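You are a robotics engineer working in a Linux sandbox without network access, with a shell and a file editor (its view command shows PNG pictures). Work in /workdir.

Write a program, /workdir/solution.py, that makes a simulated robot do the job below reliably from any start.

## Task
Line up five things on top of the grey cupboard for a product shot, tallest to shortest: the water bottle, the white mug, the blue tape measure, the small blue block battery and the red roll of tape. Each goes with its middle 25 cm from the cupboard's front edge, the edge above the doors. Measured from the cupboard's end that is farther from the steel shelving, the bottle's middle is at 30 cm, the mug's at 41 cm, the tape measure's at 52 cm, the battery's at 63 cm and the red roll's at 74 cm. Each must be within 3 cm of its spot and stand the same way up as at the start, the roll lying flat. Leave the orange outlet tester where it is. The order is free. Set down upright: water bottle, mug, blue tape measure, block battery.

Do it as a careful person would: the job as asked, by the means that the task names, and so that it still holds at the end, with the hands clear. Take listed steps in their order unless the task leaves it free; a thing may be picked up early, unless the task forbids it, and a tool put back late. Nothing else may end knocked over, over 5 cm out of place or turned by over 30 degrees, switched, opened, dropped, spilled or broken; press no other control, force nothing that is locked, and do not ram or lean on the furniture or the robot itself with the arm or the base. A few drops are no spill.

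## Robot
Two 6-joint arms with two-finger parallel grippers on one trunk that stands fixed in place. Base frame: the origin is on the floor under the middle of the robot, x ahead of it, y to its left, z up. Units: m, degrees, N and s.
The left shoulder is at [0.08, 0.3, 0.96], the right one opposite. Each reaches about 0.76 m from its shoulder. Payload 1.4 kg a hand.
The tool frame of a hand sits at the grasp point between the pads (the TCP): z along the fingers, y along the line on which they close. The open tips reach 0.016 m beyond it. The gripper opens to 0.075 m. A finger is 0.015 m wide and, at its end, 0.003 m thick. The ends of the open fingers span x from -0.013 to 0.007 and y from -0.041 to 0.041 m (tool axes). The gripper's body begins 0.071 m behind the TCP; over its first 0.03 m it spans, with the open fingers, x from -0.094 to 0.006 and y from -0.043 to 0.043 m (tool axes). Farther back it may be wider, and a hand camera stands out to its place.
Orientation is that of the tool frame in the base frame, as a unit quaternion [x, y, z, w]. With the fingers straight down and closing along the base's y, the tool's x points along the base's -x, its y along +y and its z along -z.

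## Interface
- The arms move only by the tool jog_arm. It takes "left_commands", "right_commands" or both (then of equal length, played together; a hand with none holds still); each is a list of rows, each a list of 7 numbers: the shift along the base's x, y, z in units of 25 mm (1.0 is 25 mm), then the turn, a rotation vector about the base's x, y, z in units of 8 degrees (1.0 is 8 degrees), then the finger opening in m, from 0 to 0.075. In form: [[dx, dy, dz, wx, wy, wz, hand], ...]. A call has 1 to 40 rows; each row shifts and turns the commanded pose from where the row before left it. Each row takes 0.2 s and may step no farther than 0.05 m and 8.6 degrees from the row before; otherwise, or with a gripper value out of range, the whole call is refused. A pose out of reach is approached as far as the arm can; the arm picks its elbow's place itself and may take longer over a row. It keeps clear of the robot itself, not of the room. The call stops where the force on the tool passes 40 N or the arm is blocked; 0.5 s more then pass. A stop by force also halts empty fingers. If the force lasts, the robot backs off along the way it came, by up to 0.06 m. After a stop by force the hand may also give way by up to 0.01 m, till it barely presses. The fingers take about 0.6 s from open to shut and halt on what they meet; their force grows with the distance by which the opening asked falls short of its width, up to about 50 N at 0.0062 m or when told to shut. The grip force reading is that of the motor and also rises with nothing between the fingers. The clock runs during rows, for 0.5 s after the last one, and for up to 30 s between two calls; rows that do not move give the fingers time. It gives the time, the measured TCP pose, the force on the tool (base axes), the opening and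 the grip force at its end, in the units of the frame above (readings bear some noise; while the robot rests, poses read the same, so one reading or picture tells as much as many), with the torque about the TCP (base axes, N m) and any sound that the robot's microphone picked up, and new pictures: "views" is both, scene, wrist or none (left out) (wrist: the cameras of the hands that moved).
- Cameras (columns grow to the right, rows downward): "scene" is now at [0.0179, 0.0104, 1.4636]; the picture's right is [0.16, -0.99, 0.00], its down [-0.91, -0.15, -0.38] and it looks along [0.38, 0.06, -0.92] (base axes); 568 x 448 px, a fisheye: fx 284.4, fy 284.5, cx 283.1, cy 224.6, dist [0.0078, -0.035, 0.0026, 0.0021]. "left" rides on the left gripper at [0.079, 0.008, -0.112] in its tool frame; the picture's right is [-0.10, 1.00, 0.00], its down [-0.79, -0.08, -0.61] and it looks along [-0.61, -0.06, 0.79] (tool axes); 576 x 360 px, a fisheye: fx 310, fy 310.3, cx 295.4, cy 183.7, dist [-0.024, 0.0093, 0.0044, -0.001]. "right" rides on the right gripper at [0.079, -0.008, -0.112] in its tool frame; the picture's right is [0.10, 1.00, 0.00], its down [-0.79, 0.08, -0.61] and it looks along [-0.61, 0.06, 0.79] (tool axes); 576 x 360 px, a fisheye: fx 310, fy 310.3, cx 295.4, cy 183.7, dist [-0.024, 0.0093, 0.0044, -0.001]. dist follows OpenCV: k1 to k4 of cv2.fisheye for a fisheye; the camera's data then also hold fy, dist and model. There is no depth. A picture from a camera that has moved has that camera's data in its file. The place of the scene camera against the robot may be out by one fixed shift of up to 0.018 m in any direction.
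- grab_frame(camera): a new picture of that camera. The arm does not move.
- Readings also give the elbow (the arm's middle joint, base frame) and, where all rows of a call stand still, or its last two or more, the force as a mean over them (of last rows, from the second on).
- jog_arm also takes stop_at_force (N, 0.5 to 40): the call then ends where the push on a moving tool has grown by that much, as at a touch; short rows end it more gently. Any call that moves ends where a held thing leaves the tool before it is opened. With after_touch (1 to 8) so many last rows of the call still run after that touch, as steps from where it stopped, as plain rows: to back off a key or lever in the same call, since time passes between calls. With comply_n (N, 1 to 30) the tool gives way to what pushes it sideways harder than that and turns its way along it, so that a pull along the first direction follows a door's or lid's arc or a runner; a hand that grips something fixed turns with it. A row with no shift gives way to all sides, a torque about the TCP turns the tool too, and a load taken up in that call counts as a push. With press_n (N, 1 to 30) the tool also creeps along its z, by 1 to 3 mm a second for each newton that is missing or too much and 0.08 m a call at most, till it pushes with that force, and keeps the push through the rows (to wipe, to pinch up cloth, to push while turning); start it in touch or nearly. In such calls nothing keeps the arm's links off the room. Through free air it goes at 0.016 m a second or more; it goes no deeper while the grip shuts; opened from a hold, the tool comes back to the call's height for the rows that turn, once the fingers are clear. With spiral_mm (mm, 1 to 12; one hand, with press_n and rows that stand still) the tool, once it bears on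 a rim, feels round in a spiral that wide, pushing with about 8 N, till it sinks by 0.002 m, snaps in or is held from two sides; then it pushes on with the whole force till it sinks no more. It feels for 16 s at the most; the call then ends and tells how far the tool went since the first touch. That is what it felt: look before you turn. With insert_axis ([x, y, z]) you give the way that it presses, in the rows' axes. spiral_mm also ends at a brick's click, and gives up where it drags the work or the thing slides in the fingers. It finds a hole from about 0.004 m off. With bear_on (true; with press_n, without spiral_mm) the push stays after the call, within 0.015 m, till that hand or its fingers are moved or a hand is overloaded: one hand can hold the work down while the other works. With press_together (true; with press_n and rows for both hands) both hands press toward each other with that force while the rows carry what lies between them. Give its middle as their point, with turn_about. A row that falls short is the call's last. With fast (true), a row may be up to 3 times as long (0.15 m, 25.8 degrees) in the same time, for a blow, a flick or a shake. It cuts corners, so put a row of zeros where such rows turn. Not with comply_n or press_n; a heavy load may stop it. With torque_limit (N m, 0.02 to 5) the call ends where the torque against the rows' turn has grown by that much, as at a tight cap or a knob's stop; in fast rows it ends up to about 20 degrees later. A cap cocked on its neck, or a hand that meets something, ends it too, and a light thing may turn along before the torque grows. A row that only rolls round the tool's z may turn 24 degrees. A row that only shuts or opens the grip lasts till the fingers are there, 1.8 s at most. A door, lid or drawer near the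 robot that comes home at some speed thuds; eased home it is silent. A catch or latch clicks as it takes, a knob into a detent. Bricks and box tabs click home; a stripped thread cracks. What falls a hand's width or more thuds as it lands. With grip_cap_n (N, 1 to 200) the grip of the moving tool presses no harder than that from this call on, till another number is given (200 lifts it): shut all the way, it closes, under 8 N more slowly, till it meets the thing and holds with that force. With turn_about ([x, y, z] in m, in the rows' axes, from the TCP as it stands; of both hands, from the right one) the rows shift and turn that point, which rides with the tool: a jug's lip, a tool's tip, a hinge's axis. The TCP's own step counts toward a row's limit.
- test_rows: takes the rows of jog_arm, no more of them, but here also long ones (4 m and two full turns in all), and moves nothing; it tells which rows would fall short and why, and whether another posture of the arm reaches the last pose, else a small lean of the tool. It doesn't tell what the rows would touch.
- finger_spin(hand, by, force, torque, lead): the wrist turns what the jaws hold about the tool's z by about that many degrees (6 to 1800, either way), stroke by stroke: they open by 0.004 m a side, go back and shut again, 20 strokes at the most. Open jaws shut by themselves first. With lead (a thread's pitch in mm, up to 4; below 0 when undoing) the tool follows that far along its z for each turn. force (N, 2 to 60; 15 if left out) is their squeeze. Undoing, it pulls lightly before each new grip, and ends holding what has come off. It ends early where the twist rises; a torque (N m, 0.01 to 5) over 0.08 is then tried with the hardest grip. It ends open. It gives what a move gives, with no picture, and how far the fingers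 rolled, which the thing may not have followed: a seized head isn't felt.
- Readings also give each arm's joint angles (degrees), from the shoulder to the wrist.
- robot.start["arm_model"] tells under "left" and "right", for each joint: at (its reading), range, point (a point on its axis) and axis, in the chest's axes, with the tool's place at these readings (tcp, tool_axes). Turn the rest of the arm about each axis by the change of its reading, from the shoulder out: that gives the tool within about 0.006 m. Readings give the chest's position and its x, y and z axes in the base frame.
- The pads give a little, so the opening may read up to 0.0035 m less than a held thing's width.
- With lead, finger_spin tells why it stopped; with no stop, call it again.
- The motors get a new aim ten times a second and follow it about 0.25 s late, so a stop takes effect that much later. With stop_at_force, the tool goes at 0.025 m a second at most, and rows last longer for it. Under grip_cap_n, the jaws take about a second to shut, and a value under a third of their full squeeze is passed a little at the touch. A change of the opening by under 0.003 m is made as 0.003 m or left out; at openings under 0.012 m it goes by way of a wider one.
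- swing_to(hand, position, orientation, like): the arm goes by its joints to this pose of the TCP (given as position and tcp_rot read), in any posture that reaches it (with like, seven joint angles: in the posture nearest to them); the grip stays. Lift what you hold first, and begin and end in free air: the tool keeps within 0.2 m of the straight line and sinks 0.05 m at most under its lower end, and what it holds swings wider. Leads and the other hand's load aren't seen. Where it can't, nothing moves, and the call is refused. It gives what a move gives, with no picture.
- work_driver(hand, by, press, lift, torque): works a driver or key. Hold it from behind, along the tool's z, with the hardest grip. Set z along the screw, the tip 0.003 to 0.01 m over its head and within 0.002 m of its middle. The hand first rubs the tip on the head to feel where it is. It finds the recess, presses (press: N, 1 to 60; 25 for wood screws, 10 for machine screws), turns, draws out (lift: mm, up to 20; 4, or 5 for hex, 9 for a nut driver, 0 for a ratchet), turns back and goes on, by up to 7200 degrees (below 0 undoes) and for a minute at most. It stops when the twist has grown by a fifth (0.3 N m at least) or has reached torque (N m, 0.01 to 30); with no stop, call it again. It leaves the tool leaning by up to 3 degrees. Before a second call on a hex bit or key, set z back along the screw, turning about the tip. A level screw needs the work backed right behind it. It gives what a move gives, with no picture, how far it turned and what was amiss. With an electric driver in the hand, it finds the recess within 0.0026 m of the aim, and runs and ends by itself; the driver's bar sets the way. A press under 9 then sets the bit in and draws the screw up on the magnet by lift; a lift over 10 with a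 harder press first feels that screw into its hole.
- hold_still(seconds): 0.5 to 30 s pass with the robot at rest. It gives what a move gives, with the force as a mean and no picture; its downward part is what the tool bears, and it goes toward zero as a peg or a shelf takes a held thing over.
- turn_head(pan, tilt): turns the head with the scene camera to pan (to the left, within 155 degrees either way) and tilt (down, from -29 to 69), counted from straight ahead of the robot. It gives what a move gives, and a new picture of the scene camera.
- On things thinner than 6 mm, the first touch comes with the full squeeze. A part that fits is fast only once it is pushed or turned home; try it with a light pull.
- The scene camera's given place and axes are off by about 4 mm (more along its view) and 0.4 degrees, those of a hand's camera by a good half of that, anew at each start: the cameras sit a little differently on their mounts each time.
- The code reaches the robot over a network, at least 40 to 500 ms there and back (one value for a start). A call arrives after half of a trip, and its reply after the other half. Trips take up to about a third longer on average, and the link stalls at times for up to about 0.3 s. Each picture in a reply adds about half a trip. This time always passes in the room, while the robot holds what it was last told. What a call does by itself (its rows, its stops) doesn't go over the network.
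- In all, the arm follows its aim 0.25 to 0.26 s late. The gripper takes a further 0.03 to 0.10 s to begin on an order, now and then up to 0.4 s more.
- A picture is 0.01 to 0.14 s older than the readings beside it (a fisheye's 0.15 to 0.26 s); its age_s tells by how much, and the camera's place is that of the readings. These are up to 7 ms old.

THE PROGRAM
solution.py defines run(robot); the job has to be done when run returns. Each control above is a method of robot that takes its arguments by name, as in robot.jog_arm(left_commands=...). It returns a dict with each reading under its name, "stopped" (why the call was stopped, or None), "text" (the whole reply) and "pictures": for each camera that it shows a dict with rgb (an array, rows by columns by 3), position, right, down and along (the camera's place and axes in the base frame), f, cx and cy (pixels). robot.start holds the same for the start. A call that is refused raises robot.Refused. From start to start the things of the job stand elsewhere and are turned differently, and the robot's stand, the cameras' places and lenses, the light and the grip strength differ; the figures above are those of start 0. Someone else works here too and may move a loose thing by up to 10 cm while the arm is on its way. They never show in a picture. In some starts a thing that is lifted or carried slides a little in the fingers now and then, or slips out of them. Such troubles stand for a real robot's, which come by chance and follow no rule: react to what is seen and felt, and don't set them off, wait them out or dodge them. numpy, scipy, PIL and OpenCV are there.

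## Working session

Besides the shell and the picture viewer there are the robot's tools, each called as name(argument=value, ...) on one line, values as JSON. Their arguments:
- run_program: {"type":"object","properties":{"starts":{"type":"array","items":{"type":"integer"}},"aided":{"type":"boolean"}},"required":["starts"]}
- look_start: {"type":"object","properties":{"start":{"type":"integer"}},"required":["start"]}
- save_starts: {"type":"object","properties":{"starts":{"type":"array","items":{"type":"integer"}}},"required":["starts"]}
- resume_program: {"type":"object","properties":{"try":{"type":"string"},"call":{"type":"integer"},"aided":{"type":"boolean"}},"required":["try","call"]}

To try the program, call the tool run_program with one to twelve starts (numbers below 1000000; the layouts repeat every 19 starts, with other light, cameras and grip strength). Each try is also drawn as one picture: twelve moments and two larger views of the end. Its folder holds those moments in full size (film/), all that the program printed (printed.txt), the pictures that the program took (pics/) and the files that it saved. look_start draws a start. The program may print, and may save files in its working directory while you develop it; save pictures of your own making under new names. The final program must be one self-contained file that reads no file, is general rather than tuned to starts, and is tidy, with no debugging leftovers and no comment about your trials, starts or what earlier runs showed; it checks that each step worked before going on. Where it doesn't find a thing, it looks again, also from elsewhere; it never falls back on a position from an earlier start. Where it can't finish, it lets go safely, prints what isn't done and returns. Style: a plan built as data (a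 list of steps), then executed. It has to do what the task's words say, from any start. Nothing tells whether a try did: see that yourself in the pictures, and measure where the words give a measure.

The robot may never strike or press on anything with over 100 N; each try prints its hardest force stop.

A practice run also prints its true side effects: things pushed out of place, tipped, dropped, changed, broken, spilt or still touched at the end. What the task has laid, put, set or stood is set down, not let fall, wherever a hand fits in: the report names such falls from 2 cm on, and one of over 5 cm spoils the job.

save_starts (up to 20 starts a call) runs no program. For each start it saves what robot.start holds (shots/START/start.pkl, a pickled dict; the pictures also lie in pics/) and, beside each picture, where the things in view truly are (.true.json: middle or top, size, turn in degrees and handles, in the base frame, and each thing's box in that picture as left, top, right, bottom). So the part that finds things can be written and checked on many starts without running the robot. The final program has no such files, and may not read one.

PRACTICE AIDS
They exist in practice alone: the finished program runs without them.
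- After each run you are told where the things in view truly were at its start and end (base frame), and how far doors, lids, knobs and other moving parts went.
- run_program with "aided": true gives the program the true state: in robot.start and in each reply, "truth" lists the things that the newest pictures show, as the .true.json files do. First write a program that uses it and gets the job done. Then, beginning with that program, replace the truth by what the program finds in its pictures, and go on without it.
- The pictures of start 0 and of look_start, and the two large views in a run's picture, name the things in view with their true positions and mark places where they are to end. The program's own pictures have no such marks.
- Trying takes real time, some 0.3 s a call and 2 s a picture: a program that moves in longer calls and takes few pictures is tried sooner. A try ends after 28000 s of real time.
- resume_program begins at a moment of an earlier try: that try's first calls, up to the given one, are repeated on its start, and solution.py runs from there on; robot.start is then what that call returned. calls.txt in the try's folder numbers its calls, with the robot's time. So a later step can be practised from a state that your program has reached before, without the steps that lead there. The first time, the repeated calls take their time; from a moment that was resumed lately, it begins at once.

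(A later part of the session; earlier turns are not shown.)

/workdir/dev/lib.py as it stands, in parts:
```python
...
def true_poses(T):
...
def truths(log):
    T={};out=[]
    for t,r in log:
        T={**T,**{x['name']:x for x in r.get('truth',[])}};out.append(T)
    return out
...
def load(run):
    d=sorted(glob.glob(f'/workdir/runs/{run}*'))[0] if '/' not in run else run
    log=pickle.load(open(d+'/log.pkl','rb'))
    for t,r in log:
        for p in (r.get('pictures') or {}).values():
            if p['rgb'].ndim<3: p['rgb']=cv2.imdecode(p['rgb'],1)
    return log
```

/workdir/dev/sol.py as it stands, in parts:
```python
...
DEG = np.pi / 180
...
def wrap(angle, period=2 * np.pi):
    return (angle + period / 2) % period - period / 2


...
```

```bash
cd /workdir; cat src/50_arm.py src/60_plan.py
```

```text
# ---------------------------------------------------------------- moving an arm

class Trouble(Exception):
    """A step cannot go on as planned."""


@dataclass
class Load:
    weight: float = 0.0
    centre: tuple = (0, 0, 0)   # in tool axes


class Calibration:
    """Where a hand truly is when its joints read so and so: a Kalman filter fed by the hand's pictures.

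    The state holds the joints' offsets, their bending under the hand and under a load, a twist
    of the whole arm about its shoulder, and a twist of the camera on its mount.
    """
    SPREAD = np.r_[np.array([0.35, 0.35, 0.35, 2.2, 2.2, 2.2]) * DEG, np.array([4, 4, 4]) * DEG,
                   np.array([0.1, 0.1, 0.1, 0.5, 0.5, 0.5]) * DEG,
                   [0.011] * 3, [0.5 * DEG] * 3, [0.0022] * 3, [0.25 * DEG] * 3]
    DRIFT = np.r_[[0.04 * DEG] * 6, np.zeros(9), [0.0007] * 3, np.zeros(9)]
    PLAY = np.diag(np.r_[[0.0008] * 3, [0.15 * DEG] * 3] ** 2)

    def __init__(self, side):
        self.side, self.state, self.cov = side, np.zeros(len(self.SPREAD)), np.diag(self.SPREAD ** 2)

    def tool(self, joints, load, state=None):
        offset, own, loaded, base, _ = np.split(self.state if state is None else state, [6, 9, 15, 21])
        bent = joints + offset + loaded * holding_torques(self.side, joints, load.weight, load.centre)
        bent[3:] += own * holding_torques(self.side, joints, 1, (0, 0, -0.1))[3:]
        pivot = Frame(shoulder(self.side), np.eye(3))
        return pivot.moved(base) @ pivot.inverse() @ forward(self.side, bent)[0]

    def joints_for(self, goal, load):
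        wanted = inverse(self.side, goal.shifted(-self.base_shift()))[0]
        joints = wanted - self.state[:6]
        for _ in range(3):
            joints = joints + wanted - inverse(self.side, self.tool(joints, load).shifted(-self.base_shift()))[0]
        return joints

    def base_shift(self):
        return self.state[15:18]

    def expect(self, joints, load, mount):
        """The camera's frame, its covariance, and how it depends on the state."""
        def camera(state):
            return self.tool(joints, load, state) @ mount.moved(state[-6:])
        frame = camera(self.state)
        slopes = np.array([frame.twist_to(camera(self.state + 1e-5 * e)) / 1e-5 for e in np.eye(len(self.state))]).T
        return frame, slopes @ self.cov @ slopes.T + self.PLAY, slopes

    def learn(self, slopes, spread, twist, spread_after):
        gain = self.cov @ slopes.T @ np.linalg.inv(spread)
        self.state = self.state + gain @ twist
        self.cov = self.cov - gain @ (spread - spread_after) @ gain.T + np.diag(self.DRIFT ** 2)


class Lag:
    """How far each soft joint trails its command: a bias, its friction and its give under a load."""
    FRICTION = np.array([0.25, 0.42, 0.5, 0.4, 0.4, 0.36]) * DEG
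    GIVE = 1 / np.array([80, 80, 80, 10, 10, 10])

    def __init__(self):
        self.state = np.r_[np.zeros(6), self.FRICTION, self.GIVE]
        self.cov = np.diag(np.r_[[0.2 * DEG] * 6, 0.3 * self.FRICTION, 0.2 * self.GIVE] ** 2)

    @staticmethod
    def terms(heading, torques):
        return np.hstack([np.eye(6), np.diag(heading), np.diag(torques)])

    def doubt_weight(self):
        """A new load may be heavier or lighter than thought."""
        common = np.r_[np.zeros(12), 0.25 * self.GIVE]
        self.cov = self.cov + np.outer(common, common)

    def learn(self, terms, lag):
        self.cov = self.cov + np.diag(np.r_[[0.1 * DEG] * 6, 0.05 * self.FRICTION, np.zeros(6)] ** 2)
        gain = self.cov @ terms.T @ np.linalg.inv(terms @ self.cov @ terms.T + (0.12 * DEG) ** 2 * np.eye(6))
        self.state = self.state + gain @ (lag - terms @ self.state)
        self.cov = self.cov - gain @ terms @ self.cov


def resample(path, shares):
    """Stances at these shares of a path's length; a radian of turn counts as 0.2 m."""
    along = path_lengths(path)
    return np.stack([np.interp(np.asarray(shares) * along[-1], along, c) for c in np.transpose(path)], -1)


def path_lengths(path):
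    return np.r_[0, np.cumsum(np.linalg.norm(np.diff(path, axis=0) * [1, 1, 1, 0.2, 0.2], axis=1) + 1e-9)]


class Arm:
    """Takes a hand through true stances, allowing for its calibration and its lag."""

    def __init__(self, robot, side):
        self.robot, self.side = robot, side
        self.calibration, self.lag = Calibration(side), Lag()
        self.reply = robot.start
        self.command = tool_reading(robot.start, side)
        self.heading = np.zeros(6)      # from -1 to 1: the way each joint last went
        self.opening, self.load = WIDEST, Load()
        self.aim = self.stance()

    def joints(self):
        return inverse(self.side, tool_reading(self.reply, self.side))[0]

    def tool(self):
        return self.calibration.tool(self.joints(), self.load)

    def stance(self):
        tool = self.tool()
        across, along = tool.rot[:, 1], tool.rot[:, 2]
        yaw = np.arctan2(-across[0], across[1])
        return np.r_[tool.pos, yaw, np.arctan2(-along[2], along[:2] @ [np.cos(yaw), np.sin(yaw)])]

    def width(self):
        return self.reply[self.side + '_gripper_width']

    def send(self, commands, openings, views):
        """Play commanded tool frames, one row each; frames too far apart get rows between them."""
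        rows, frames = [], []
        for before, frame, opening in zip([self.command] + commands, commands, openings):
            twist = before.twist_to(frame)
            parts = int(1 + max(np.linalg.norm(twist[:3]) / 0.048, np.linalg.norm(twist[3:]) / (8.3 * DEG)))
            rows += [[*map(float, twist / parts / ([0.025] * 3 + [8 * DEG] * 3)), float(opening)]] * parts
            frames += [before.moved(twist * (k + 1) / parts) for k in range(parts)]
        while rows:
            now, rows = rows[:40], rows[40:]
            self.reply = self.robot.jog_arm(**{self.side + '_commands': now}, views='none' if rows else views)
            self.command, self.opening, frames = frames[len(now) - 1], now[-1][6], frames[40:]
            if self.reply['stopped']:
                self.command, self.aim = tool_reading(self.reply, self.side), self.stance()
                raise Trouble(f"the {self.side} arm stopped: {self.reply['stopped']}")

    def follow(self, path, speed=0.08, load=None, opening=None, views='none', free=True):
        """Go smoothly along a path.  A change of load or opening is spread over the move.

        free tells that nothing is touched at the end, so that the lag can be learnt from it.
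        """
        path = np.vstack([self.aim, path])
        before, self.load = self.load, load or self.load
        count = int(np.ceil(max(3, path_lengths(path)[-1] / speed / 0.2 + 1, 2 * abs(self.load.weight - before.weight))))
        shares = 0.5 - 0.5 * np.cos(np.pi * np.arange(1, count + 1) / count)
        centre = (self.load if self.load.weight else before).centre
        previous, commands = self.joints(), []
        for share, stance in zip(shares, resample(path, shares)):
            borne = Load(before.weight + share * (self.load.weight - before.weight), centre)
            joints = self.calibration.joints_for(stance_frame(stance), borne)
            self.heading = np.clip(self.heading + (joints - previous) / (0.12 * DEG), -1, 1)
            terms = self.lag.terms(self.heading, holding_torques(self.side, joints, borne.weight, borne.centre))
            commands.append(forward(self.side, joints + terms @ self.lag.state)[0])
            previous = joints
        openings = self.opening + shares * ((self.opening if opening is None else opening) - self.opening)
        self.aim = path[-1]
        self.send(commands + commands[-1:], np.r_[openings, openings[-1]].clip(0, WIDEST), views)
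        if free:
            self.lag.learn(terms, inverse(self.side, self.command)[0] - self.joints())

    def settle(self, tolerance, tries=3):
        """Correct the stance until the hand is within a tolerance of its aim; tells whether it is."""
        for _ in range(tries):
            if self.miss() > tolerance:
                self.follow([self.aim])
        return self.miss() <= tolerance

    def miss(self):
        return np.linalg.norm(self.tool().pos - self.aim[:3])

    def work_fingers(self, openings, views='none'):
        self.send([self.command] * len(openings), openings, views)

    def relax(self):
        """Let the command rest where the hand is, so that it presses on nothing."""
        self.load, self.heading = Load(), np.zeros(6)
        self.aim = self.stance()
        self.send([forward(self.side, self.joints() + self.lag.state[:6])[0]] * 2, [self.opening] * 2, 'none')


# ---------------------------------------------------------------- planning

CLOSE_ENOUGH = 0.017            # from its spot, as seen, for a thing to count as placed
LIFTS = (0.016, 0.032)          # things are carried low, and come to no harm if they slip out
YAWS = np.arange(-70, 71, 10) * DEG
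SHELVING = [(x, -LENGTH / 2 - 0.07, 0.05, 1.0) for x in np.arange(-0.05, DEPTH, 0.05)]


@dataclass
class Step:
    """One hand takes one thing to a new pose.  The paths are rows of stances."""
    name: str
    side: str
    start: np.ndarray
    end: np.ndarray
    width: float
    reach: np.ndarray           # from rest to the first look at the thing
    way_in: np.ndarray          # on to the grasp
    carry: np.ndarray           # from the grasp to the release
    way_out: np.ndarray         # and back to rest
    cost: float


def rest_stance(side):
    return np.array([0.24, 0.43 * SIDES[side], 1.05, 32 * DEG * SIDES[side], 45 * DEG])


def opening_for(name, width):
    return min(WIDEST, width + 2 * KINDS[name].grasp.gap)


def posts_of(poses):
    """The upright cylinders (x, y, radius, top) that a hand has to keep clear of."""
    rows = []
    for name, pose in poses.items():
        posts = np.array(SHELVING if name == 'cupboard' else KINDS[name].posts, float)
        rows.append(np.c_[standing(pose)(posts[:, :3])[:, :2], posts[:, 2], TOP + posts[:, 3]])
    return np.vstack(rows)


def hand_balls(opening):
    """Balls (x, y, z, radius) in tool axes that enclose the hand with its camera."""
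    finger = [(0.002, 0.001, 0.014, 0.003), (0, 0.002, 0, 0.005), (-0.002, 0.005, -0.017, 0.008),
              (-0.005, 0.011, -0.036, 0.011), (-0.006, 0.02, -0.056, 0.013), (-0.04, 0.01, -0.05, 0.018)]
    balls = [(x, s * (y + opening / 2), z, r) for x, y, z, r in finger for s in (-1, 1)]
    balls += [(x, y, -0.08, 0.02) for x in (-0.014, -0.06) for y in (-0.033, 0, 0.033)]
    balls += [(-0.044, 0, z, 0.04) for z in (-0.125, -0.166)] + [(-0.044, 0, -0.22, 0.045)]
    return np.array(balls + [(0.02, 0, -0.105, 0.012), (0.046, 0, -0.108, 0.012), (0.079, 0, -0.112, 0.02)])


def risk(clearance, reserve):
    """What a pose costs for coming near to things, or to the limit of the arm's reach."""
    cost = (0.012 / np.maximum(clearance, 1e-4)) ** 2 + (0.008 / np.maximum(reserve + 0.002, 1e-4)) ** 2
    return np.where((clearance > 0.003) & (reserve > 0.002), cost, np.inf)


class StepPlanner:
    """Finds the safest way for one hand to move one thing, with all else standing still."""

    def __init__(self, name, poses, side, base_shift):
        self.name, self.pose, self.side, self.base_shift = name, poses[name], side, base_shift
        self.grasp = KINDS[name].grasp
        self.others = posts_of({n: p for n, p in poses.items() if n != name})

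    def risks(self, stances, balls, posts, held=()):
        """The risk of each stance.  held are the carried posts (ahead, left, radius, down to their foot)."""
        tool = stance_frame(stances)
        joints, reserve = inverse(self.side, tool.shifted(-self.base_shift))
        reserve[((joints < JOINT_RANGE[0]) | (joints > JOINT_RANGE[1])).any(1)] = 0
        clearance = np.full(len(stances), 0.2)
        usable = reserve > 0
        if not usable.any():
            return risk(clearance, reserve)
        pos, rot, heading = tool.pos[usable], tool.rot[usable], np.exp(1j * stances[usable, 3])
        probes = [(pos + rot @ ball[:3], ball[3]) for ball in balls]
        wrist = pos - rot @ FLANGE
        probes += [(wrist + share * (shoulder(self.side) + 0.1 * UP - wrist), 0.05) for share in (0.2, 0.35, 0.5)]
        probes = [(p[:, 0] + 1j * p[:, 1], radius, p[:, 2] - radius) for p, radius in probes]
        probes += [(pos[:, 0] + 1j * pos[:, 1] + heading * (ahead + 1j * left), radius, pos[:, 2] - down)
                   for ahead, left, radius, down in held]
        least = clearance[usable]
        for place, radius, bottom in probes:
            near = posts[posts[:, 3] > bottom.min() - 0.04]
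            if len(near):
                beside = abs(place - (near[:, :1] + 1j * near[:, 1:2])) - radius - near[:, 2:3]
                least = np.minimum(least, np.maximum(beside, bottom - near[:, 3:]).min(0))
        clearance[usable] = least
        return risk(clearance, reserve)

    def path_risk(self, path, *obstacles):
        count = int(path_lengths(path)[-1] / 0.008) + 2
        return self.risks(resample(path, np.linspace(0, 1, count)), *obstacles).max()

    def stance_at(self, pose, yaw, pitch, aside):
        place = standing([*pose[:2], yaw])([self.grasp.ahead, aside, self.grasp.height])
        return np.r_[place, yaw, pitch]

    def access(self, stance, pose, width):
        """The safest way between rest and a grasp of the thing at pose: its risk, the reach and the way in."""
        balls, ahead = hand_balls(opening_for(self.name, width)), np.r_[np.cos(stance[3]), np.sin(stance[3]), 0, 0, 0]
        everything, best = np.r_[self.others, posts_of({self.name: pose})], (np.inf, None, None)
        for rank, way in enumerate(self.grasp.ways_in):
            way_in = np.array([stance - back * ahead + [0, 0, up, 0, 0] for back, up in way] + [stance])
            near = 0.3 * rank + self.path_risk(way_in, balls, self.others)
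            for height in (1.03, 1.16):
                if near <= best[0]:
                    above = np.r_[way_in[0, :2], max(height, way_in[0, 2]), stance[3:]]
                    gate = above - ahead * np.clip((above[0] - 0.4) / ahead[0], 0, 0.12)
                    gate[0] = min(gate[0], 0.4)
                    reach = np.array([rest_stance(self.side), gate, above, way_in[0]])
                    cost = near + 0.5 * self.path_risk(reach, balls, everything)
                    best = (cost, reach, way_in) if cost < best[0] or best[1] is None else best
        return best

    def best_accesses(self, options, width_of, count=3):
        """Of options (cost, stance, pose), the few with the safest access, as (cost, option, reach, way in)."""
        stances = np.array([o[1] for o in options])
        widest = hand_balls(opening_for(self.name, max(self.grasp.widths)))
        first = np.array([o[0] for o in options]) + self.risks(stances, widest, self.others)
        found = []
        for index in np.argsort(first)[:3 * count]:
            if np.isfinite(first[index]) and (len(found) < count or first[index] < found[count - 1][0]):
                cost, stance, pose = options[index]
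                danger, reach, way_in = self.access(stance, pose, width_of(stance))
                if np.isfinite(danger):
                    found = sorted(found + [(cost + danger, pose, reach, way_in)], key=lambda f: f[0])
        return found[:count]

    def awkward(self, stance):
        out = stance[:2] - shoulder(self.side)[:2]
        return 0.4 * (stance[3] - np.arctan2(out[1], out[0])) ** 2

    def faces(self, yaw):
        """The width that the fingers meet at this yaw, and how far the hand is off square with it."""
        widths = self.grasp.widths
        if not KINDS[self.name].period:
            return widths[0], 0.0
        skew = wrap(yaw - self.pose[2], np.pi / len(widths))
        return widths[int(round((yaw - skew - self.pose[2]) / (np.pi / 2))) % 2 % len(widths)], skew

    def picks(self, pitch, aside):
        options = []
        for yaw in YAWS + wrap(self.pose[2], 10 * DEG):
            stance, skew = self.stance_at(self.pose, yaw, pitch, aside), self.faces(yaw)[1]
            if abs(skew) < 25 * DEG:
                options.append((self.awkward(stance) + 0.6 * (skew / (10 * DEG)) ** 2, stance, self.pose))
        return self.best_accesses(options, lambda stance: self.faces(stance[3])[0]) if options else []

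    def places(self, grip, aside, spot):
        width, skew = self.faces(grip[3])
        options = []
        for yaw, short in itertools.product(YAWS, (0, 0.005, 0.01)):
            pose = np.array([0, 0, self.pose[2] + skew + yaw - grip[3]])
            pose[:2] = spot - middle_of(self.name, pose) - [short, 0]
            stance = self.stance_at(pose, yaw, grip[4], aside)
            cost = self.awkward(stance) + 0.1 * (yaw - grip[3]) ** 2 + 0.5 * (short / 0.01) ** 2
            options.append((cost, stance, pose))
        return self.best_accesses(options, lambda stance: width)

    def route(self, grip, release, lift, bound):
        """The safest low path from the grasp to the release, and its risk, if that can be under a bound."""
        width, skew = self.faces(grip[3])
        posts = posts_of({self.name: self.pose + [0, 0, skew]})
        place = (posts[:, 0] - grip[0] + 1j * (posts[:, 1] - grip[1])) * np.exp(-1j * grip[3])
        held = np.c_[place.real, place.imag, posts[:, 2], np.full(len(posts), self.grasp.height)]
        obstacles = hand_balls(width), self.others, held
        ends = np.array([grip, release]) + [0, 0, lift, 0, 0]
        least = self.risks(np.r_[ends, [release]], *obstacles).max()
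        if least >= bound:
            return np.inf, None
        best = self.path_risk(ends, *obstacles), ends
        if best[0] > least + 0.25:
            detour = self.detour(ends, obstacles)
            if detour is not None:
                best = min(best, (self.path_risk(detour, *obstacles) + 0.1, detour), key=lambda b: b[0])
        return max(best[0], least), np.vstack([grip, best[1], release])

    def detour(self, ends, obstacles, cell=0.012):
        """The cheapest way between two stances over a grid of x, y and yaw, smoothed."""
        axes = [np.arange(0.46, 0.76, cell), np.arange(ends[:, 1].min() - 0.13, ends[:, 1].max() + 0.13, cell),
                [ends[0, 2]], np.arange(ends[:, 3].min() - 30 * DEG, ends[:, 3].max() + 35 * DEG, 10 * DEG), [ends[0, 4]]]
        grid = np.stack(np.meshgrid(*axes, indexing='ij'), -1)[:, :, 0, :, 0]
        nodes, number = grid.reshape(-1, 5), np.arange(grid[..., 0].size).reshape(grid.shape[:3])
        cost = 0.3 + np.minimum(self.risks(nodes, *obstacles), 50) ** 2
        links = [(number[:-1], number[1:]), (number[:, :-1], number[:, 1:]), (number[..., :-1], number[..., 1:]),
                 (number[:-1, :-1], number[1:, 1:]), (number[:-1, 1:], number[1:, :-1])]
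        a, b = (np.concatenate([link[k].ravel() for link in links]) for k in (0, 1))
        scale = [1, 1, 1, 0.1, 0]
        graph = csr_matrix(((cost[a] + cost[b]) * np.linalg.norm((nodes[a] - nodes[b]) * scale, axis=1), (a, b)),
                           (len(nodes),) * 2)
        first, node = (np.argmin(np.linalg.norm((nodes - end) * scale, axis=1) + 1e-4 * np.sqrt(cost)) for end in ends)
        before, path = dijkstra(graph, False, first, return_predecessors=True)[1], [ends[1]]
        while node >= 0:
            path, node = [nodes[node]] + path, before[node]
        path = np.array([ends[0]] + path)
        for _ in range(4):
            path[1:-1] = (path[:-2] + 2 * path[1:-1] + path[2:]) / 4
        return path

    def step_to(self, spot, bound):
        """The cheapest step that brings the thing's middle to a spot, if it costs less than a bound."""
        candidates = []
        for (rank, pitch), aside in itertools.product(enumerate(self.grasp.pitches), {self.grasp.aside, -self.grasp.aside}):
            for pick in self.picks(pitch * DEG, aside):
                if not candidates or pick[0] + 0.2 * rank < min(c[0] for c in candidates) + 0.5:
                    candidates += [(0.2 * rank + pick[0] + place[0], pick, place)
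                                   for place in self.places(pick[3][-1], aside, spot)]
        step = None
        for cost, (_, _, reach, way_in), (_, end, back, way_out) in sorted(candidates, key=lambda c: c[0])[:5]:
            for rank, lift in enumerate(LIFTS):
                danger, carry = self.route(way_in[-1], way_out[-1], lift, bound - cost - 0.5 * rank)
                if cost + danger + 0.5 * rank < bound:
                    step = Step(self.name, self.side, self.pose, end, self.faces(way_in[-1, 3])[0], reach, way_in,
                                carry, np.r_[back, way_out][::-1], cost + danger + 0.5 * rank)
                    bound = step.cost - 0.2
        return step


def plan_step(name, spot, poses, base_shifts):
    step = None
    for side in sorted(SIDES, key=lambda s: np.linalg.norm(shoulder(s)[:2] - (spot + poses[name][:2]) / 2)):
        step = StepPlanner(name, poses, side, base_shifts[side]).step_to(spot, step.cost if step else 40) or step
    return step


def waiting_spots(name, poses, count=2):
    """Places where a thing would be in nobody's way for a while."""
    cupboard = standing(poses['cupboard'])
    spots = cupboard(block(np.arange(0.05, 0.26, 0.025), np.arange(-0.42, 0.43, 0.02), [0]))[:, :2]
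    busy = [p[:2] for n, p in poses.items() if n in KINDS and n != name]
    for other in set(FROM_END) - {name}:
        if other in poses and off_spot(other, poses) > CLOSE_ENOUGH:
            for end in (poses[other][:2], spot_of(other, poses['cupboard'])):
                busy += [end - [back, 0] for back in (0, 0.07, 0.14)]
    room = np.linalg.norm(spots[:, None] - busy, axis=2).min(1) if busy else np.ones(len(spots))
    reach = np.min([np.linalg.norm(spots - shoulder(s)[:2], axis=1) for s in SIDES], 0)
    score = np.minimum(room, 0.11) - 0.15 * np.linalg.norm(spots - poses[name][:2], axis=1) - (reach > 0.64)
    chosen = []
    for _ in range(count):
        chosen.append(spots[score.argmax()])
        score[np.linalg.norm(spots - chosen[-1], axis=1) < 0.1] = -2
    return chosen


def make_plan(poses, names, base_shifts, effort=90):
    """A list of steps that brings the named things to their spots, or as many of them as it can.

    Best-first search over the order.  A thing may be put aside first, but only once.
    """
    def offer(cost, poses, steps):
        left = [n for n in names if off_spot(n, poses) > CLOSE_ENOUGH]
        reached.append((len(left), cost, steps))
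        if not left:
            heapq.heappush(queue, (cost, next(tick), cost, poses, steps, None, None))
        for name in left:
            moves = [(0, spot_of(name, poses['cupboard']))]
            if len(left) > 1 and all(step.name != name for step in steps):
                moves += [(3 + k, spot) for k, spot in enumerate(waiting_spots(name, poses))]
            for extra, spot in moves:
                heapq.heappush(queue, (cost + extra + 3 * len(left), next(tick), cost, poses, steps, name, spot))

    queue, reached, tick, known = [], [], itertools.count(), {}
    offer(0, poses, [])
    while queue and effort:
        _, _, cost, poses, steps, name, spot = heapq.heappop(queue)
        if name is None:
            return steps
        key = name, spot.round(3).tobytes(), np.round([middle_of(n, poses[n]) / 0.03 for n in names]).tobytes()
        if key not in known:
            known[key], effort = True, effort - 1
            step = plan_step(name, spot, poses, base_shifts)
            if step:
                offer(cost + 1 + step.cost, {**poses, name: step.end}, steps + [step])
    return min(reached, key=lambda r: r[:2])[2]
```

```bash
cd /workdir; cat src/70_job.py; cat dev/wrap.py dev/lib.py dev/x1.py dev/show.py
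```

```text
# ---------------------------------------------------------------- doing the job

HEAD_TURNS = [(0, 45), (-25, 55), (12, 35)]         # pan from the cupboard's middle, and tilt; degrees
MOVED = 0.012                   # a thing that is farther than this from where a step expects it spoils the step
MOST_STEPS = 20


def lookouts(side):
    """Stances before the cupboard from which a hand's camera has its top in view."""
    s = SIDES[side]
    return [np.array([x, y * s, z, yaw * s * DEG, pitch * DEG])
            for x, y, z, yaw, pitch in [(0.35, 0.27, 1.05, -15, 60), (0.37, 0.14, 1.02, -35, 48), (0.37, 0.42, 1.0, -12, 48)]]


class Job:
    def __init__(self, robot):
        self.robot = robot
        self.arms = {side: Arm(robot, side) for side in SIDES}
        self.poses = {}                 # the map: (x, y, yaw) of the cupboard and of each thing
        self.head_error = np.zeros(6)
        self.head_pan = 0.0

    # -- looking

    def scene_view(self, reply):
        """The head camera's picture, placed by the cupboard, with the arms blanked out."""
        view = View(reply['pictures']['scene'])
        for side, arm in self.arms.items():
            tool, joints = arm.tool(), forward(side, arm.joints())[1]
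            corners = block((-1, 1), (-1, 1), (-1, 1))
            bodies = [tool(ball[:3] + (ball[3] + 0.005) * corners) for ball in hand_balls(arm.width())]
            bodies += [tool(finger) for finger in fingers(arm.width())]
            bodies += [np.r_[a + 0.05 * corners, b + 0.05 * corners] for a, b in zip(joints[1:4], joints[2:5])]
            for body in bodies:
                view.paint(view.blind, body, 1, 2)
        if self.poses:
            given, view.camera = view.camera, view.camera.moved(self.head_error)
            view.fit({'cupboard': self.poses['cupboard']}, {}, view.camera, np.diag(np.r_[[0.002] * 3, [0.2 * DEG] * 3] ** 2))
        return view

    def turn_head(self, pan, tilt):
        return self.robot.turn_head(pan=float(self.head_pan + pan), tilt=tilt)

    def find_cupboard(self):
        for pan, tilt in HEAD_TURNS:
            view = self.scene_view(self.turn_head(pan, tilt))
            given = view.camera
            pose = view.find_cupboard()
            if pose is not None:
                self.poses, self.head_error = {'cupboard': pose}, given.twist_to(view.camera)
                self.head_pan = np.arctan2(pose[1], pose[0] + DEPTH) / DEG
                return
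        raise Trouble('the cupboard was not found')

    def map_things(self, view, seen):
        """Add the things that this view shows to those seen so far; first where they were, then anywhere."""
        for name in [n for n in KINDS if n in self.poses and n not in seen]:
            poses = view.refine(name, {**self.poses, **seen})
            share, match = view.agreement(poses)[name]
            if share > 0.25 and match > MATCH + 0.1:
                seen[name] = poses[name]
        for name in [n for n in KINDS if n not in seen]:
            pose = view.find(name, seen)
            if pose is not None:
                seen[name] = pose

    def survey(self):
        """Make the map anew, with the arms at rest.  What the head doesn't see is sought from the hands."""
        seen = {'cupboard': self.poses['cupboard']}
        for pan, tilt in HEAD_TURNS:
            view = self.scene_view(self.turn_head(pan, tilt))
            self.map_things(view, seen)
            if 'mug' in seen:
                seen['mug'] = np.r_[seen['mug'][:2], view.handle_yaw(seen)]
            if set(KINDS) <= set(seen):
                break
        for arm in self.arms.values():
            if not set(KINDS) <= set(seen):
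                for stance in lookouts(arm.side):
                    arm.follow([stance], speed=0.2, views='wrist')
                    self.map_things(self.place_hand(arm, seen)[0], seen)
                arm.follow([rest_stance(arm.side)], speed=0.2)
        self.poses = seen

    def place_hand(self, arm, poses, target=None):
        """Fit the hand's newest picture to a map, and learn from it where the hand is.

        Returns the view and the poses as they best fit it.
        """
        view, mount = hand_view(arm.reply, arm.side)
        expected, spread, slopes = arm.calibration.expect(arm.joints(), arm.load, mount)
        view.camera = expected
        if len(view.visible(poses).points) < 10:
            return view, poses
        view.align(poses, 1.5 * spread)
        freedom = {n: (0.004, 0.004, 0.3) if n == target else (0.002, 0.002, 0.1) for n in poses if n in KINDS}
        fitted, spread_after = view.fit(poses, freedom, expected, spread)
        shares, matches = np.transpose(list(view.agreement(fitted).values()))
        twist = expected.twist_to(view.camera)
        if shares @ matches > MATCH * shares.sum() and twist @ np.linalg.solve(spread, twist) < 50:
            arm.calibration.learn(slopes, spread, twist, spread_after)
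            return view, fitted
        view.camera = expected
        return view, poses

    def calibrate(self, arm):
        for stance in lookouts(arm.side):
            arm.follow([stance], speed=0.2, views='wrist')
            self.place_hand(arm, self.poses)
        arm.follow([rest_stance(arm.side)], speed=0.2)

    def check_others(self, arm, name):
        """Raise Trouble if the head camera shows that something else has gone from its place."""
        view = self.scene_view(arm.reply)
        for other, (share, match) in view.agreement(self.poses).items():
            if other not in (name, 'cupboard') and share > 0.7 and match < 0.25:
                raise Trouble(f'the {other} has been moved')

    def sight(self, arm, step):
        """Look at the thing from the hand; returns how far the step's stances have to shift to suit it."""
        view, poses = self.place_hand(arm, self.poses, step.name)
        share, match = view.agreement(poses)[step.name]
        shift = poses[step.name][:2] - step.start[:2]
        if share > 0.15 and match < 0.35 or np.linalg.norm(shift) > MOVED:
            raise Trouble(f'the {step.name} is not where it was')
        self.poses[step.name] = poses[step.name]
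        return np.r_[shift, 0, 0, 0]

    # -- handling

    def approach(self, arm, step):
        arm.follow(step.reach[1:], speed=0.2, opening=opening_for(step.name, step.width), views='both')
        self.check_others(arm, step.name)
        shift = self.sight(arm, step)
        arm.follow([step.way_in[1] + shift], speed=0.06, views='wrist')
        shift = self.sight(arm, step)
        arm.follow(step.way_in[1:] + shift, speed=0.04, views='both')
        self.check_others(arm, step.name)
        arm.aim = step.way_in[-1] + self.sight(arm, step)
        arm.settle(0.003, tries=2)
        if arm.miss() > 0.008:
            raise Trouble(f'the hand did not get to the {step.name}')

    def check_grip(self, arm, step):
        if not min(step.width - 0.006, step.width / 1.25) - 0.002 < arm.width() < step.width + 0.009:
            raise Trouble(f'the {step.name} is not in the fingers')

    def take(self, arm, step):
        grasp = KINDS[step.name].grasp
        arm.work_fingers([*np.linspace(arm.opening, step.width, 6)[1:], 0, 0, 0])
        self.check_grip(arm, step)
        arm.aim = arm.stance()
        centre = arm.tool().inverse()(standing(self.poses[step.name])([0, 0, min(grasp.height, 0.1)]))
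        arm.lag.doubt_weight()
        arm.follow([np.r_[arm.aim[:2], step.carry[1, 2:]]], speed=0.02, load=Load(grasp.weight, centre))
        arm.settle(0.004)
        self.check_grip(arm, step)

    def bring(self, arm, step):
        arm.follow(step.carry[2:-1], speed=0.06)
        arm.settle(0.005)
        self.check_grip(arm, step)

    def let_go(self, arm, step):
        """Set down what the hand holds, if anything, and open the fingers."""
        grasp = KINDS[step.name].grasp
        if arm.load.weight and arm.width() > 0.002:
            down = np.r_[arm.aim[:2], TOP + grasp.height, arm.aim[3:]]
            arm.follow([down], speed=0.02, free=False)
            arm.follow([down - [0, 0, 0.003, 0, 0]], load=Load(), free=False)
            self.poses[step.name] = step.end + np.r_[arm.stance()[:2] - step.carry[-1, :2], 0]
        if arm.opening < step.width:
            arm.relax()
            arm.work_fingers([*np.linspace(arm.width(), opening_for(step.name, step.width), 5), *[opening_for(step.name, step.width)] * 2])

    def withdraw(self, arm, step):
        """Take the empty hand back to rest from wherever it is."""
        arm.aim = arm.stance()
        if np.linalg.norm(arm.aim[:3] - step.way_out[0, :3]) < 0.02:
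            way_out = step.way_out
        else:
            planner = StepPlanner(step.name, self.poses, arm.side, arm.calibration.base_shift())
            way_out = np.vstack(planner.access(arm.aim, self.poses[step.name], step.width)[1:])[::-1]
        close = len(way_out) - len(step.reach)
        arm.follow(way_out[1:close] + (arm.aim - way_out[0]) * [1, 1, 0, 0, 0], speed=0.05)
        arm.follow(way_out[close + 1:], speed=0.2, opening=WIDEST)

    def carry_out(self, step):
        """Do one step, and bring the hand back to rest come what may; tells whether it went as planned."""
        arm = self.arms[step.side]
        try:
            for phase in (self.approach, self.take, self.bring):
                phase(arm, step)
            return True
        except Trouble as trouble:
            print(trouble)
            return False
        finally:
            for phase in (self.let_go, self.withdraw):
                for _ in range(3):
                    try:
                        phase(arm, step)
                        break
                    except Trouble as trouble:
                        print(trouble)

    # -- the whole job

    def unplaced(self):
        return [n for n in FROM_END if n not in self.poses or off_spot(n, self.poses) > CLOSE_ENOUGH]

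    def plan(self):
        shifts = {side: arm.calibration.base_shift() for side, arm in self.arms.items()}
        return make_plan(self.poses, [n for n in FROM_END if n in self.poses], shifts)

    def work(self):
        for arm in self.arms.values():
            arm.follow([arm.aim + [-0.04, 0, 0.09, 0, -10 * DEG], rest_stance(arm.side)], speed=0.15)
        self.find_cupboard()
        self.survey()
        for arm in self.arms.values():
            self.calibrate(arm)
        self.survey()
        plan = []
        for _ in range(MOST_STEPS):
            plan = plan or self.plan()
            if not plan:
                break
            step = plan.pop(0)
            expected = {**self.poses, step.name: step.end}
            went_well = self.carry_out(step)
            self.survey()
            if not went_well or set(expected) != set(self.poses) or any(
                    np.linalg.norm(self.poses[n][:2] - expected[n][:2]) > 0.006 for n in expected):
                plan = []


def run(robot):
    job = Job(robot)
    try:
        job.work()
    except (Trouble, robot.Refused) as trouble:
        print(trouble)
    left = job.unplaced()
    print('Not done: ' + ', '.join(left) if left else 'All five things stand at their spots.')


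# ---- development logging
import pickle, sys, time, traceback
np.set_printoptions(precision=4, suppress=True, linewidth=200)
_LOG = []
def _note(*a):
    with open('notes.txt', 'a') as f: print(*a, file=f)
def _pack(r):
    r = dict(r)
    if r.get('pictures'):
        r['pictures'] = {k: {**p, 'rgb': cv2.imencode('.png', np.ascontiguousarray(p['rgb']))[1]} for k, p in r['pictures'].items()}
    return r
def _where():
    return '/'.join(f.name for f in traceback.extract_stack() if hasattr(Job, f.name) and f.name not in ('work', 'carry_out', '__init__'))
class _Spy:
    def __init__(s, r): s.r, s.start, s.Refused = r, r.start, r.Refused; _LOG.append(('start', _pack(r.start)))
    def __getattr__(s, name):
        def call(**k):
            r = getattr(s.r, name)(**k); _LOG.append((_where(), {**_pack(r), 'args': k}))
            if r.get('stopped'): _note('STOP', len(_LOG) - 1, r['stopped'])
            return r
        return call
_U = np.array([1e3] * 3 + [1 / DEG] * 2)
def _hook(cls, name, after):
    f = getattr(cls, name)
    def g(self, *a, **k):
        try:
            out = f(self, *a, **k)
        except Trouble as t:
            if cls is Job and name in ('approach', 'take', 'bring', 'let_go', 'withdraw'): _note('TROUBLE', len(_LOG) - 1, name, t)
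            raise
        after(self, out, *a, **k); return out
    setattr(cls, name, g)
def _sent(arm, out, *a, **k):
    _LOG[-1][1]['dev'] = dict(side=arm.side, aim=arm.aim.copy(), stance=arm.stance(), command=(arm.command.pos, arm.command.rot), heading=arm.heading.copy(), load=(arm.load.weight, np.array(arm.load.centre)), cal=arm.calibration.state.copy(), cov=arm.calibration.cov.copy(), lag=arm.lag.state.copy())
    _note(' ', len(_LOG) - 1, _LOG[-1][0], arm.side[0], 't%.0f' % arm.reply['clock'], 'aim', (arm.aim * _U).round().astype(int), 'err', ((arm.stance() - arm.aim) * _U).round(1), 'w%.1f' % (arm.width() * 1e3), 'F', np.round(arm.reply[arm.side + '_ft_force']).astype(int), 'sl%.0f' % (1e3 * inverse(arm.side, tool_reading(arm.reply, arm.side))[1]))
_hook(Arm, 'send', _sent)
_hook(Calibration, 'learn', lambda c, o, sl, sp, tw, af: _note('    learn', (tw * ([1e3] * 3 + [1 / DEG] * 3)).round(1), 'chi %.0f' % (tw @ np.linalg.solve(sp, tw))))
def _placed(j, out, arm, poses, target=None):
    _LOG[-1][1]['fit'] = dict(before={n: p.copy() for n, p in poses.items()}, poses=out[1], camera=(out[0].camera.pos, out[0].camera.rot), target=target)
    _note('    hand', 'REJECTED' if out[1] is poses else '', ' '.join('%s %.1f/%.2f' % (n[:3], *a) for n, a in out[0].agreement(out[1]).items() if a[0] > 0), ((out[1][target] - poses[target]) * [1e3, 1e3, 1 / DEG]).round(1) if target else '')
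_hook(Job, 'place_hand', _placed)
def _surveyed(j, o):
    _LOG[-1][1]['map'] = dict(j.poses); _LOG[-1][1]['head'] = j.head_error
    _note('MAP', len(_LOG) - 1, ' '.join('%s %d,%d,%d' % (n[:3], *(p * [1e3, 1e3, 1 / DEG]).round()) for n, p in j.poses.items()))
_hook(Job, 'survey', _surveyed)
_hook(Job, 'plan', lambda j, plan: _note('PLAN', ' | '.join('%s %s %.1f y%.0f>%.0f p%.0f%s%s' % (s.name[:3], s.side[0], s.cost, s.carry[0, 3] / DEG, s.carry[-1, 3] / DEG, s.carry[0, 4] / DEG, ' D' if len(s.carry) > 4 else '', ' TMP' if np.linalg.norm(s.end[:2] - spot_of(s.name, j.poses['cupboard'])) > .03 else '') for s in plan)))
for _n in ('approach', 'take', 'bring', 'let_go', 'withdraw'): _hook(Job, _n, lambda *a, **k: None)
_run = run
def run(robot):
    try: _run(_Spy(robot))
    finally: pickle.dump(_LOG, open('log.pkl', 'wb'))
import glob,pickle,sys,time,os
_src=''.join(open(f).read() for f in sorted(glob.glob('/workdir/src/*.py')))
open('/workdir/dev/sol.py','w').write(_src)
from sol import *
import sol
np.set_printoptions(precision=4,suppress=True,linewidth=170)
NAME={'water bottle':'water bottle','mug':'mug','tape measure':'tape measure','block battery':'battery','insulating tape':'red roll','outlet tester':'outlet tester'}
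def true_poses(T):
    if isinstance(T,list): T={t['name']:t for t in T}
    P={}
    for n,t in T.items():
        if n in NAME:
            p=np.array([*t['centre'][:2],t['yaw']*DEG])
            if n=='mug': p[:2]-=0.019*np.array([np.cos(p[2]),np.sin(p[2])])
            if n=='outlet tester': p[1]-=0.009
            P[NAME[n]]=p
        if 'top' in t and 'cupboard' in n: P['cupboard']=np.array([0.4675,t['top'][1],0])
    return P
def truths(log):
    T={};out=[]
    for t,r in log:
        T={**T,**{x['name']:x for x in r.get('truth',[])}};out.append(T)
    return out
def gam(im,g=0.7): return (255*(im/255)**g).astype(np.uint8)
def draw(view,rgb,poses,s=2,g=.7):
    im=cv2.resize(gam(rgb,g),None,fx=s,fy=s,interpolation=cv2.INTER_CUBIC)
    o=view.visible(poses); px=view.pixels(o.points)
    if len(px):
        off,cl=view.nearest_edges(o,2)
        for p,c,f in zip(px,cl,off):
            cv2.circle(im,(int(((p.real+.5)*s-.5)*16),int(((p.imag+.5)*s-.5)*16)),int(12+s*2),(0,255,0) if c>.4 and abs(f)<1.2 else (255,0,0),-1,cv2.LINE_AA,4)
    return im
def sheet(ims,cols,out='/workdir/pics/z.png',labels=None):
    h=max(i.shape[0] for i in ims);w=max(i.shape[1] for i in ims); rows=-(-len(ims)//cols); W=np.zeros((rows*h,cols*w,3),np.uint8)
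    for k,im in enumerate(ims):
        im=np.ascontiguousarray(im)
        if labels: cv2.putText(im,str(labels[k]),(4,16),0,0.5,(255,255,0),1,cv2.LINE_AA)
        W[k//cols*h:k//cols*h+im.shape[0],k%cols*w:k%cols*w+im.shape[1]]=im
    cv2.imwrite(out,W[...,::-1])
def cov(t,r): return np.diag([t*t]*3+[(r*DEG)**2]*3)
def load(run):
    d=sorted(glob.glob(f'/workdir/runs/{run}*'))[0] if '/' not in run else run
    log=pickle.load(open(d+'/log.pkl','rb'))
    for t,r in log:
        for p in (r.get('pictures') or {}).values():
            if p['rgb'].ndim<3: p['rgb']=cv2.imdecode(p['rgb'],1)
    return log
def _work(self):
    for arm in self.arms.values():
        arm.follow([arm.aim + [-0.04, 0, 0.09, 0, -10 * DEG], rest_stance(arm.side)], speed=0.15)
    self.find_cupboard(); self.survey()
    for arm in self.arms.values(): self.calibrate(arm)
    step=self.plan()[0]; arm=self.arms[step.side]; self.approach(arm,step)
    def lag(tag):
        t=tool_reading(arm.reply,arm.side); _note('X',tag,(t.twist_to(arm.command)*([1e3]*3+[1/DEG]*3)).round(1),'z %.1f'%(arm.tool().pos[2]*1e3),((inverse(arm.side,arm.command)[0]-arm.joints())/DEG).round(2),arm.reply['clock'])
    def attempt(tag,f):
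        try: f()
        except Trouble as t: _note('X',t)
        lag(tag)
    arm.work_fingers([.05,.04,.03,0,0,0])
    for k in range(1,5): attempt('ramp',lambda:arm.follow([arm.aim],load=Load(4.3*k/4),free=False))
    attempt('lift',lambda:arm.follow([arm.aim+[0,0,.016,0,0]]))
    attempt('still',lambda:arm.work_fingers([0]*10))
    attempt('carry',lambda:arm.follow(step.carry[2:-1],speed=.06))
    attempt('up',lambda:arm.follow([arm.aim+[0,0,.008,0,0]]))
    attempt('still',lambda:arm.work_fingers([0]*15))
    attempt('down',lambda:arm.follow([step.carry[-1]],free=False))
    for k in range(3,-1,-1): attempt('ramp',lambda:arm.follow([arm.aim],load=Load(4.3*k/4),free=False))
    self.let_go(arm,step); self.withdraw(arm,step)
    arm=self.arms['left']
    arm.follow([[.4,.1,1.05,0,.4],[.68,.07+.02,1.03,-10*DEG,20*DEG]][:1],speed=.2)
    arm.follow([[.64,.085,1.0,-15*DEG,20*DEG]],speed=.1)
    c=arm.command
    for k in [1,2,3,4,5,6,7,8,7,6,5,4,3,2,1,0,-1,-2]:
        arm.send([c.shifted([0,0,.004*k])]*2,[.075]*2,'none'); lag('loop %d'%k)
    arm.follow([[.62,.085,1.0,-15*DEG,15*DEG]],speed=.1)
    for z in np.arange(.96,.919,-.005):
        arm.follow([[.62,.085,z,-15*DEG,15*DEG]],speed=.02,free=False); _note('X cam z %.1f'%(1e3*(arm.tool()([.079,0,-.112])[2]-TOP)),z)
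    arm.follow([[.6,.085,1.03,-15*DEG,20*DEG],[.4,.2,1.03,-15*DEG,20*DEG],rest_stance('left')],speed=.2)
Job.work=_work
from lib import *
log=load(sys.argv[1]); ims=[];lab=[]; P=None
want=sys.argv[3:]
for i,(t,r) in enumerate(log):
    P=r.get('map',P)
    for w in want:
        if int(w[:-1])==i:
            if w[-1] in 'sS':
                v=View(r['pictures']['scene']); im=cv2.resize(gam(r['pictures']['scene']['rgb'])[130:340,110:446],(576,360),interpolation=cv2.INTER_CUBIC)
            else:
                h=r['dev']['side']; v,_=hand_view(r,h)
                if 'fit' in r: v.camera=Frame(*r['fit']['camera']); im=draw(v,r['pictures'][h]['rgb'],r['fit']['poses'],1)[::-1,::-1]
                else: im=gam(r['pictures'][h]['rgb'])[::-1,::-1]
            ims.append(im);lab.append(f'{i} {t}')
sheet(ims,int(sys.argv[2]),labels=lab)
```

```bash
cd /workdir; ls runs/007_start6; cat runs/007_start6/printed.txt; grep -n -E "MAP|PLAN|TROUBLE|STOP|REJ" runs/007_start6/notes.txt; cd dev; cat > tr.py <<'E'
from lib import *
log=load(sys.argv[1]); T=truths(log); last={}
for i,((t,r),tt) in enumerate(zip(log,T)):
    P=true_poses(tt)
    for n,p in P.items():
        if n in last and (np.linalg.norm(p[:2]-last[n][:2])>.004 or abs(wrap(p[2]-last[n][2]))>.1): print(i,t,n,(last[n]*[1e3,1e3,1/DEG]).round(),'->',(p*[1e3,1e3,1/DEG]).round()); last[n]=p
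        last.setdefault(n,p)
E
python3 tr.py 007_start6
```

```text
calls.txt
film
film.png
log.pkl
notes.txt
pics
printed.txt
solution.py
the tape measure is not where it was
the battery has been moved
the battery has been moved
the battery has been moved
All five things stand at their spots.
3:MAP 4 cup 480,-154,0 wat 668,-22,-5 red 568,-214,-3 out 574,223,-2 tap 520,-389,5 bat 628,-419,59 mug 666,-167,-51
24:MAP 13 cup 480,-154,0 wat 668,-22,-15 red 568,-214,-4 out 574,223,-1 tap 520,-389,5 bat 628,-420,55 mug 667,-167,-43
25:PLAN wat l 0.2 y-25>-20 p5 | mug r 1.4 y-3>10 p29 | tap r 2.0 y5>40 p33 | bat r 0.7 y-35>10 p39 | red r 0.7 y6>0 p42
47:MAP 29 cup 480,-154,0 wat 735,42,-12 red 568,-214,-5 out 574,222,-2 tap 520,-389,5 bat 628,-420,57 mug 667,-167,-43
48:PLAN mug r 1.4 y-3>10 p29 | tap r 2.0 y5>40 p33 | bat r 0.7 y-33>10 p39 | red r 0.7 y5>0 p42
68:MAP 43 cup 480,-154,0 wat 735,42,-21 red 568,-214,-5 out 574,222,-2 tap 520,-389,5 bat 628,-420,54 mug 720,-60,0
72:TROUBLE 44 approach the tape measure is not where it was
75:MAP 47 cup 480,-154,0 wat 735,42,-23 red 568,-214,-5 out 574,223,-2 tap 520,-389,5 bat 628,-420,56 mug 719,-60,-155
76:PLAN tap r 2.0 y5>40 p33 | bat r 0.7 y-34>10 p39 | red r 0.7 y5>0 p42 | mug r 8.5 y-5>10 p29
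96:MAP 61 cup 480,-154,0 wat 735,42,-25 red 568,-214,-4 out 574,223,-2 tap 728,-174,44 bat 628,-420,57 mug 719,-60,-153
115:MAP 74 cup 480,-154,0 wat 735,42,-27 red 568,-214,-5 out 574,223,-2 tap 727,-174,45 bat 738,-286,79 mug 720,-60,-158
116:PLAN red r 0.7 y5>0 p42 | mug r 7.2 y2>10 p29
124:TROUBLE 77 approach the battery has been moved
127:MAP 80 cup 480,-154,0 wat 735,42,-30 red 568,-214,-4 out 574,223,-2 tap 728,-174,44 bat 738,-286,77 mug 720,-61,-163
128:PLAN red r 0.7 y6>0 p42 | mug r 5.8 y17>10 p29
136:TROUBLE 83 approach the battery has been moved
139:MAP 86 cup 480,-154,0 wat 735,42,-38 red 568,-214,-1 out 574,222,-2 tap 727,-174,44 bat 738,-286,76 mug 719,-61,-157
140:PLAN red r 0.7 y9>0 p42 | mug r 5.7 y3>10 p29
148:TROUBLE 89 approach the battery has been moved
151:MAP 92 cup 480,-154,0 wat 735,42,-41 red 568,-214,0 out 574,223,-1 tap 727,-174,44 bat 737,-286,76 mug 720,-61,-155
152:PLAN red r 0.7 y10>0 p42 | mug r 5.6 y5>10 p29
172:MAP 106 cup 480,-154,0 wat 735,42,-42 red 741,-398,-12 out 574,223,-2 tap 727,-174,45 bat 737,-286,76 mug 720,-60,-154
173:PLAN mug r 5.4 y6>10 p29
195:MAP 122 cup 480,-154,0 wat 735,42,-45 red 741,-398,-13 out 574,223,-2 tap 727,-174,44 bat 737,-286,76 mug 725,-62,-155
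196:PLAN 
20 bring water bottle [657. -18.  16.] -> [721.  47.  21.]
26 let_go water bottle [721.  47.  21.] -> [725.  46.  21.]
33 take mug [ 658. -165.    0.] -> [ 654. -165.    9.]
35 bring mug [ 654. -165.    9.] -> [702. -59.  21.]
40 let_go mug [702. -59.  21.] -> [706. -58.  21.]
52 take tape measure [ 509. -385.    0.] -> [ 505. -382.    3.]
53 take tape measure [ 505. -382.    3.] -> [ 510. -383.    3.]
54 bring tape measure [ 510. -383.    3.] -> [ 715. -171.   37.]
67 bring battery [ 614. -414.   60.] -> [ 717. -284.  101.]
68 let_go battery [ 717. -284.  101.] -> [ 722. -281.  101.]
98 bring red roll [ 554. -209.  -88.] -> [ 715. -388.  -99.]
100 let_go red roll [ 715. -388.  -99.] -> [ 721. -391.  -99.]
102 let_go red roll [ 721. -391.  -99.] -> [ 725. -392.  -99.]
111 take mug [706. -58.  21.] -> [702. -58.  30.]
114 bring mug [702. -58.  30.] -> [709. -59.  33.]
116 let_go mug [709. -59.  33.] -> [715. -58.  33.]
```

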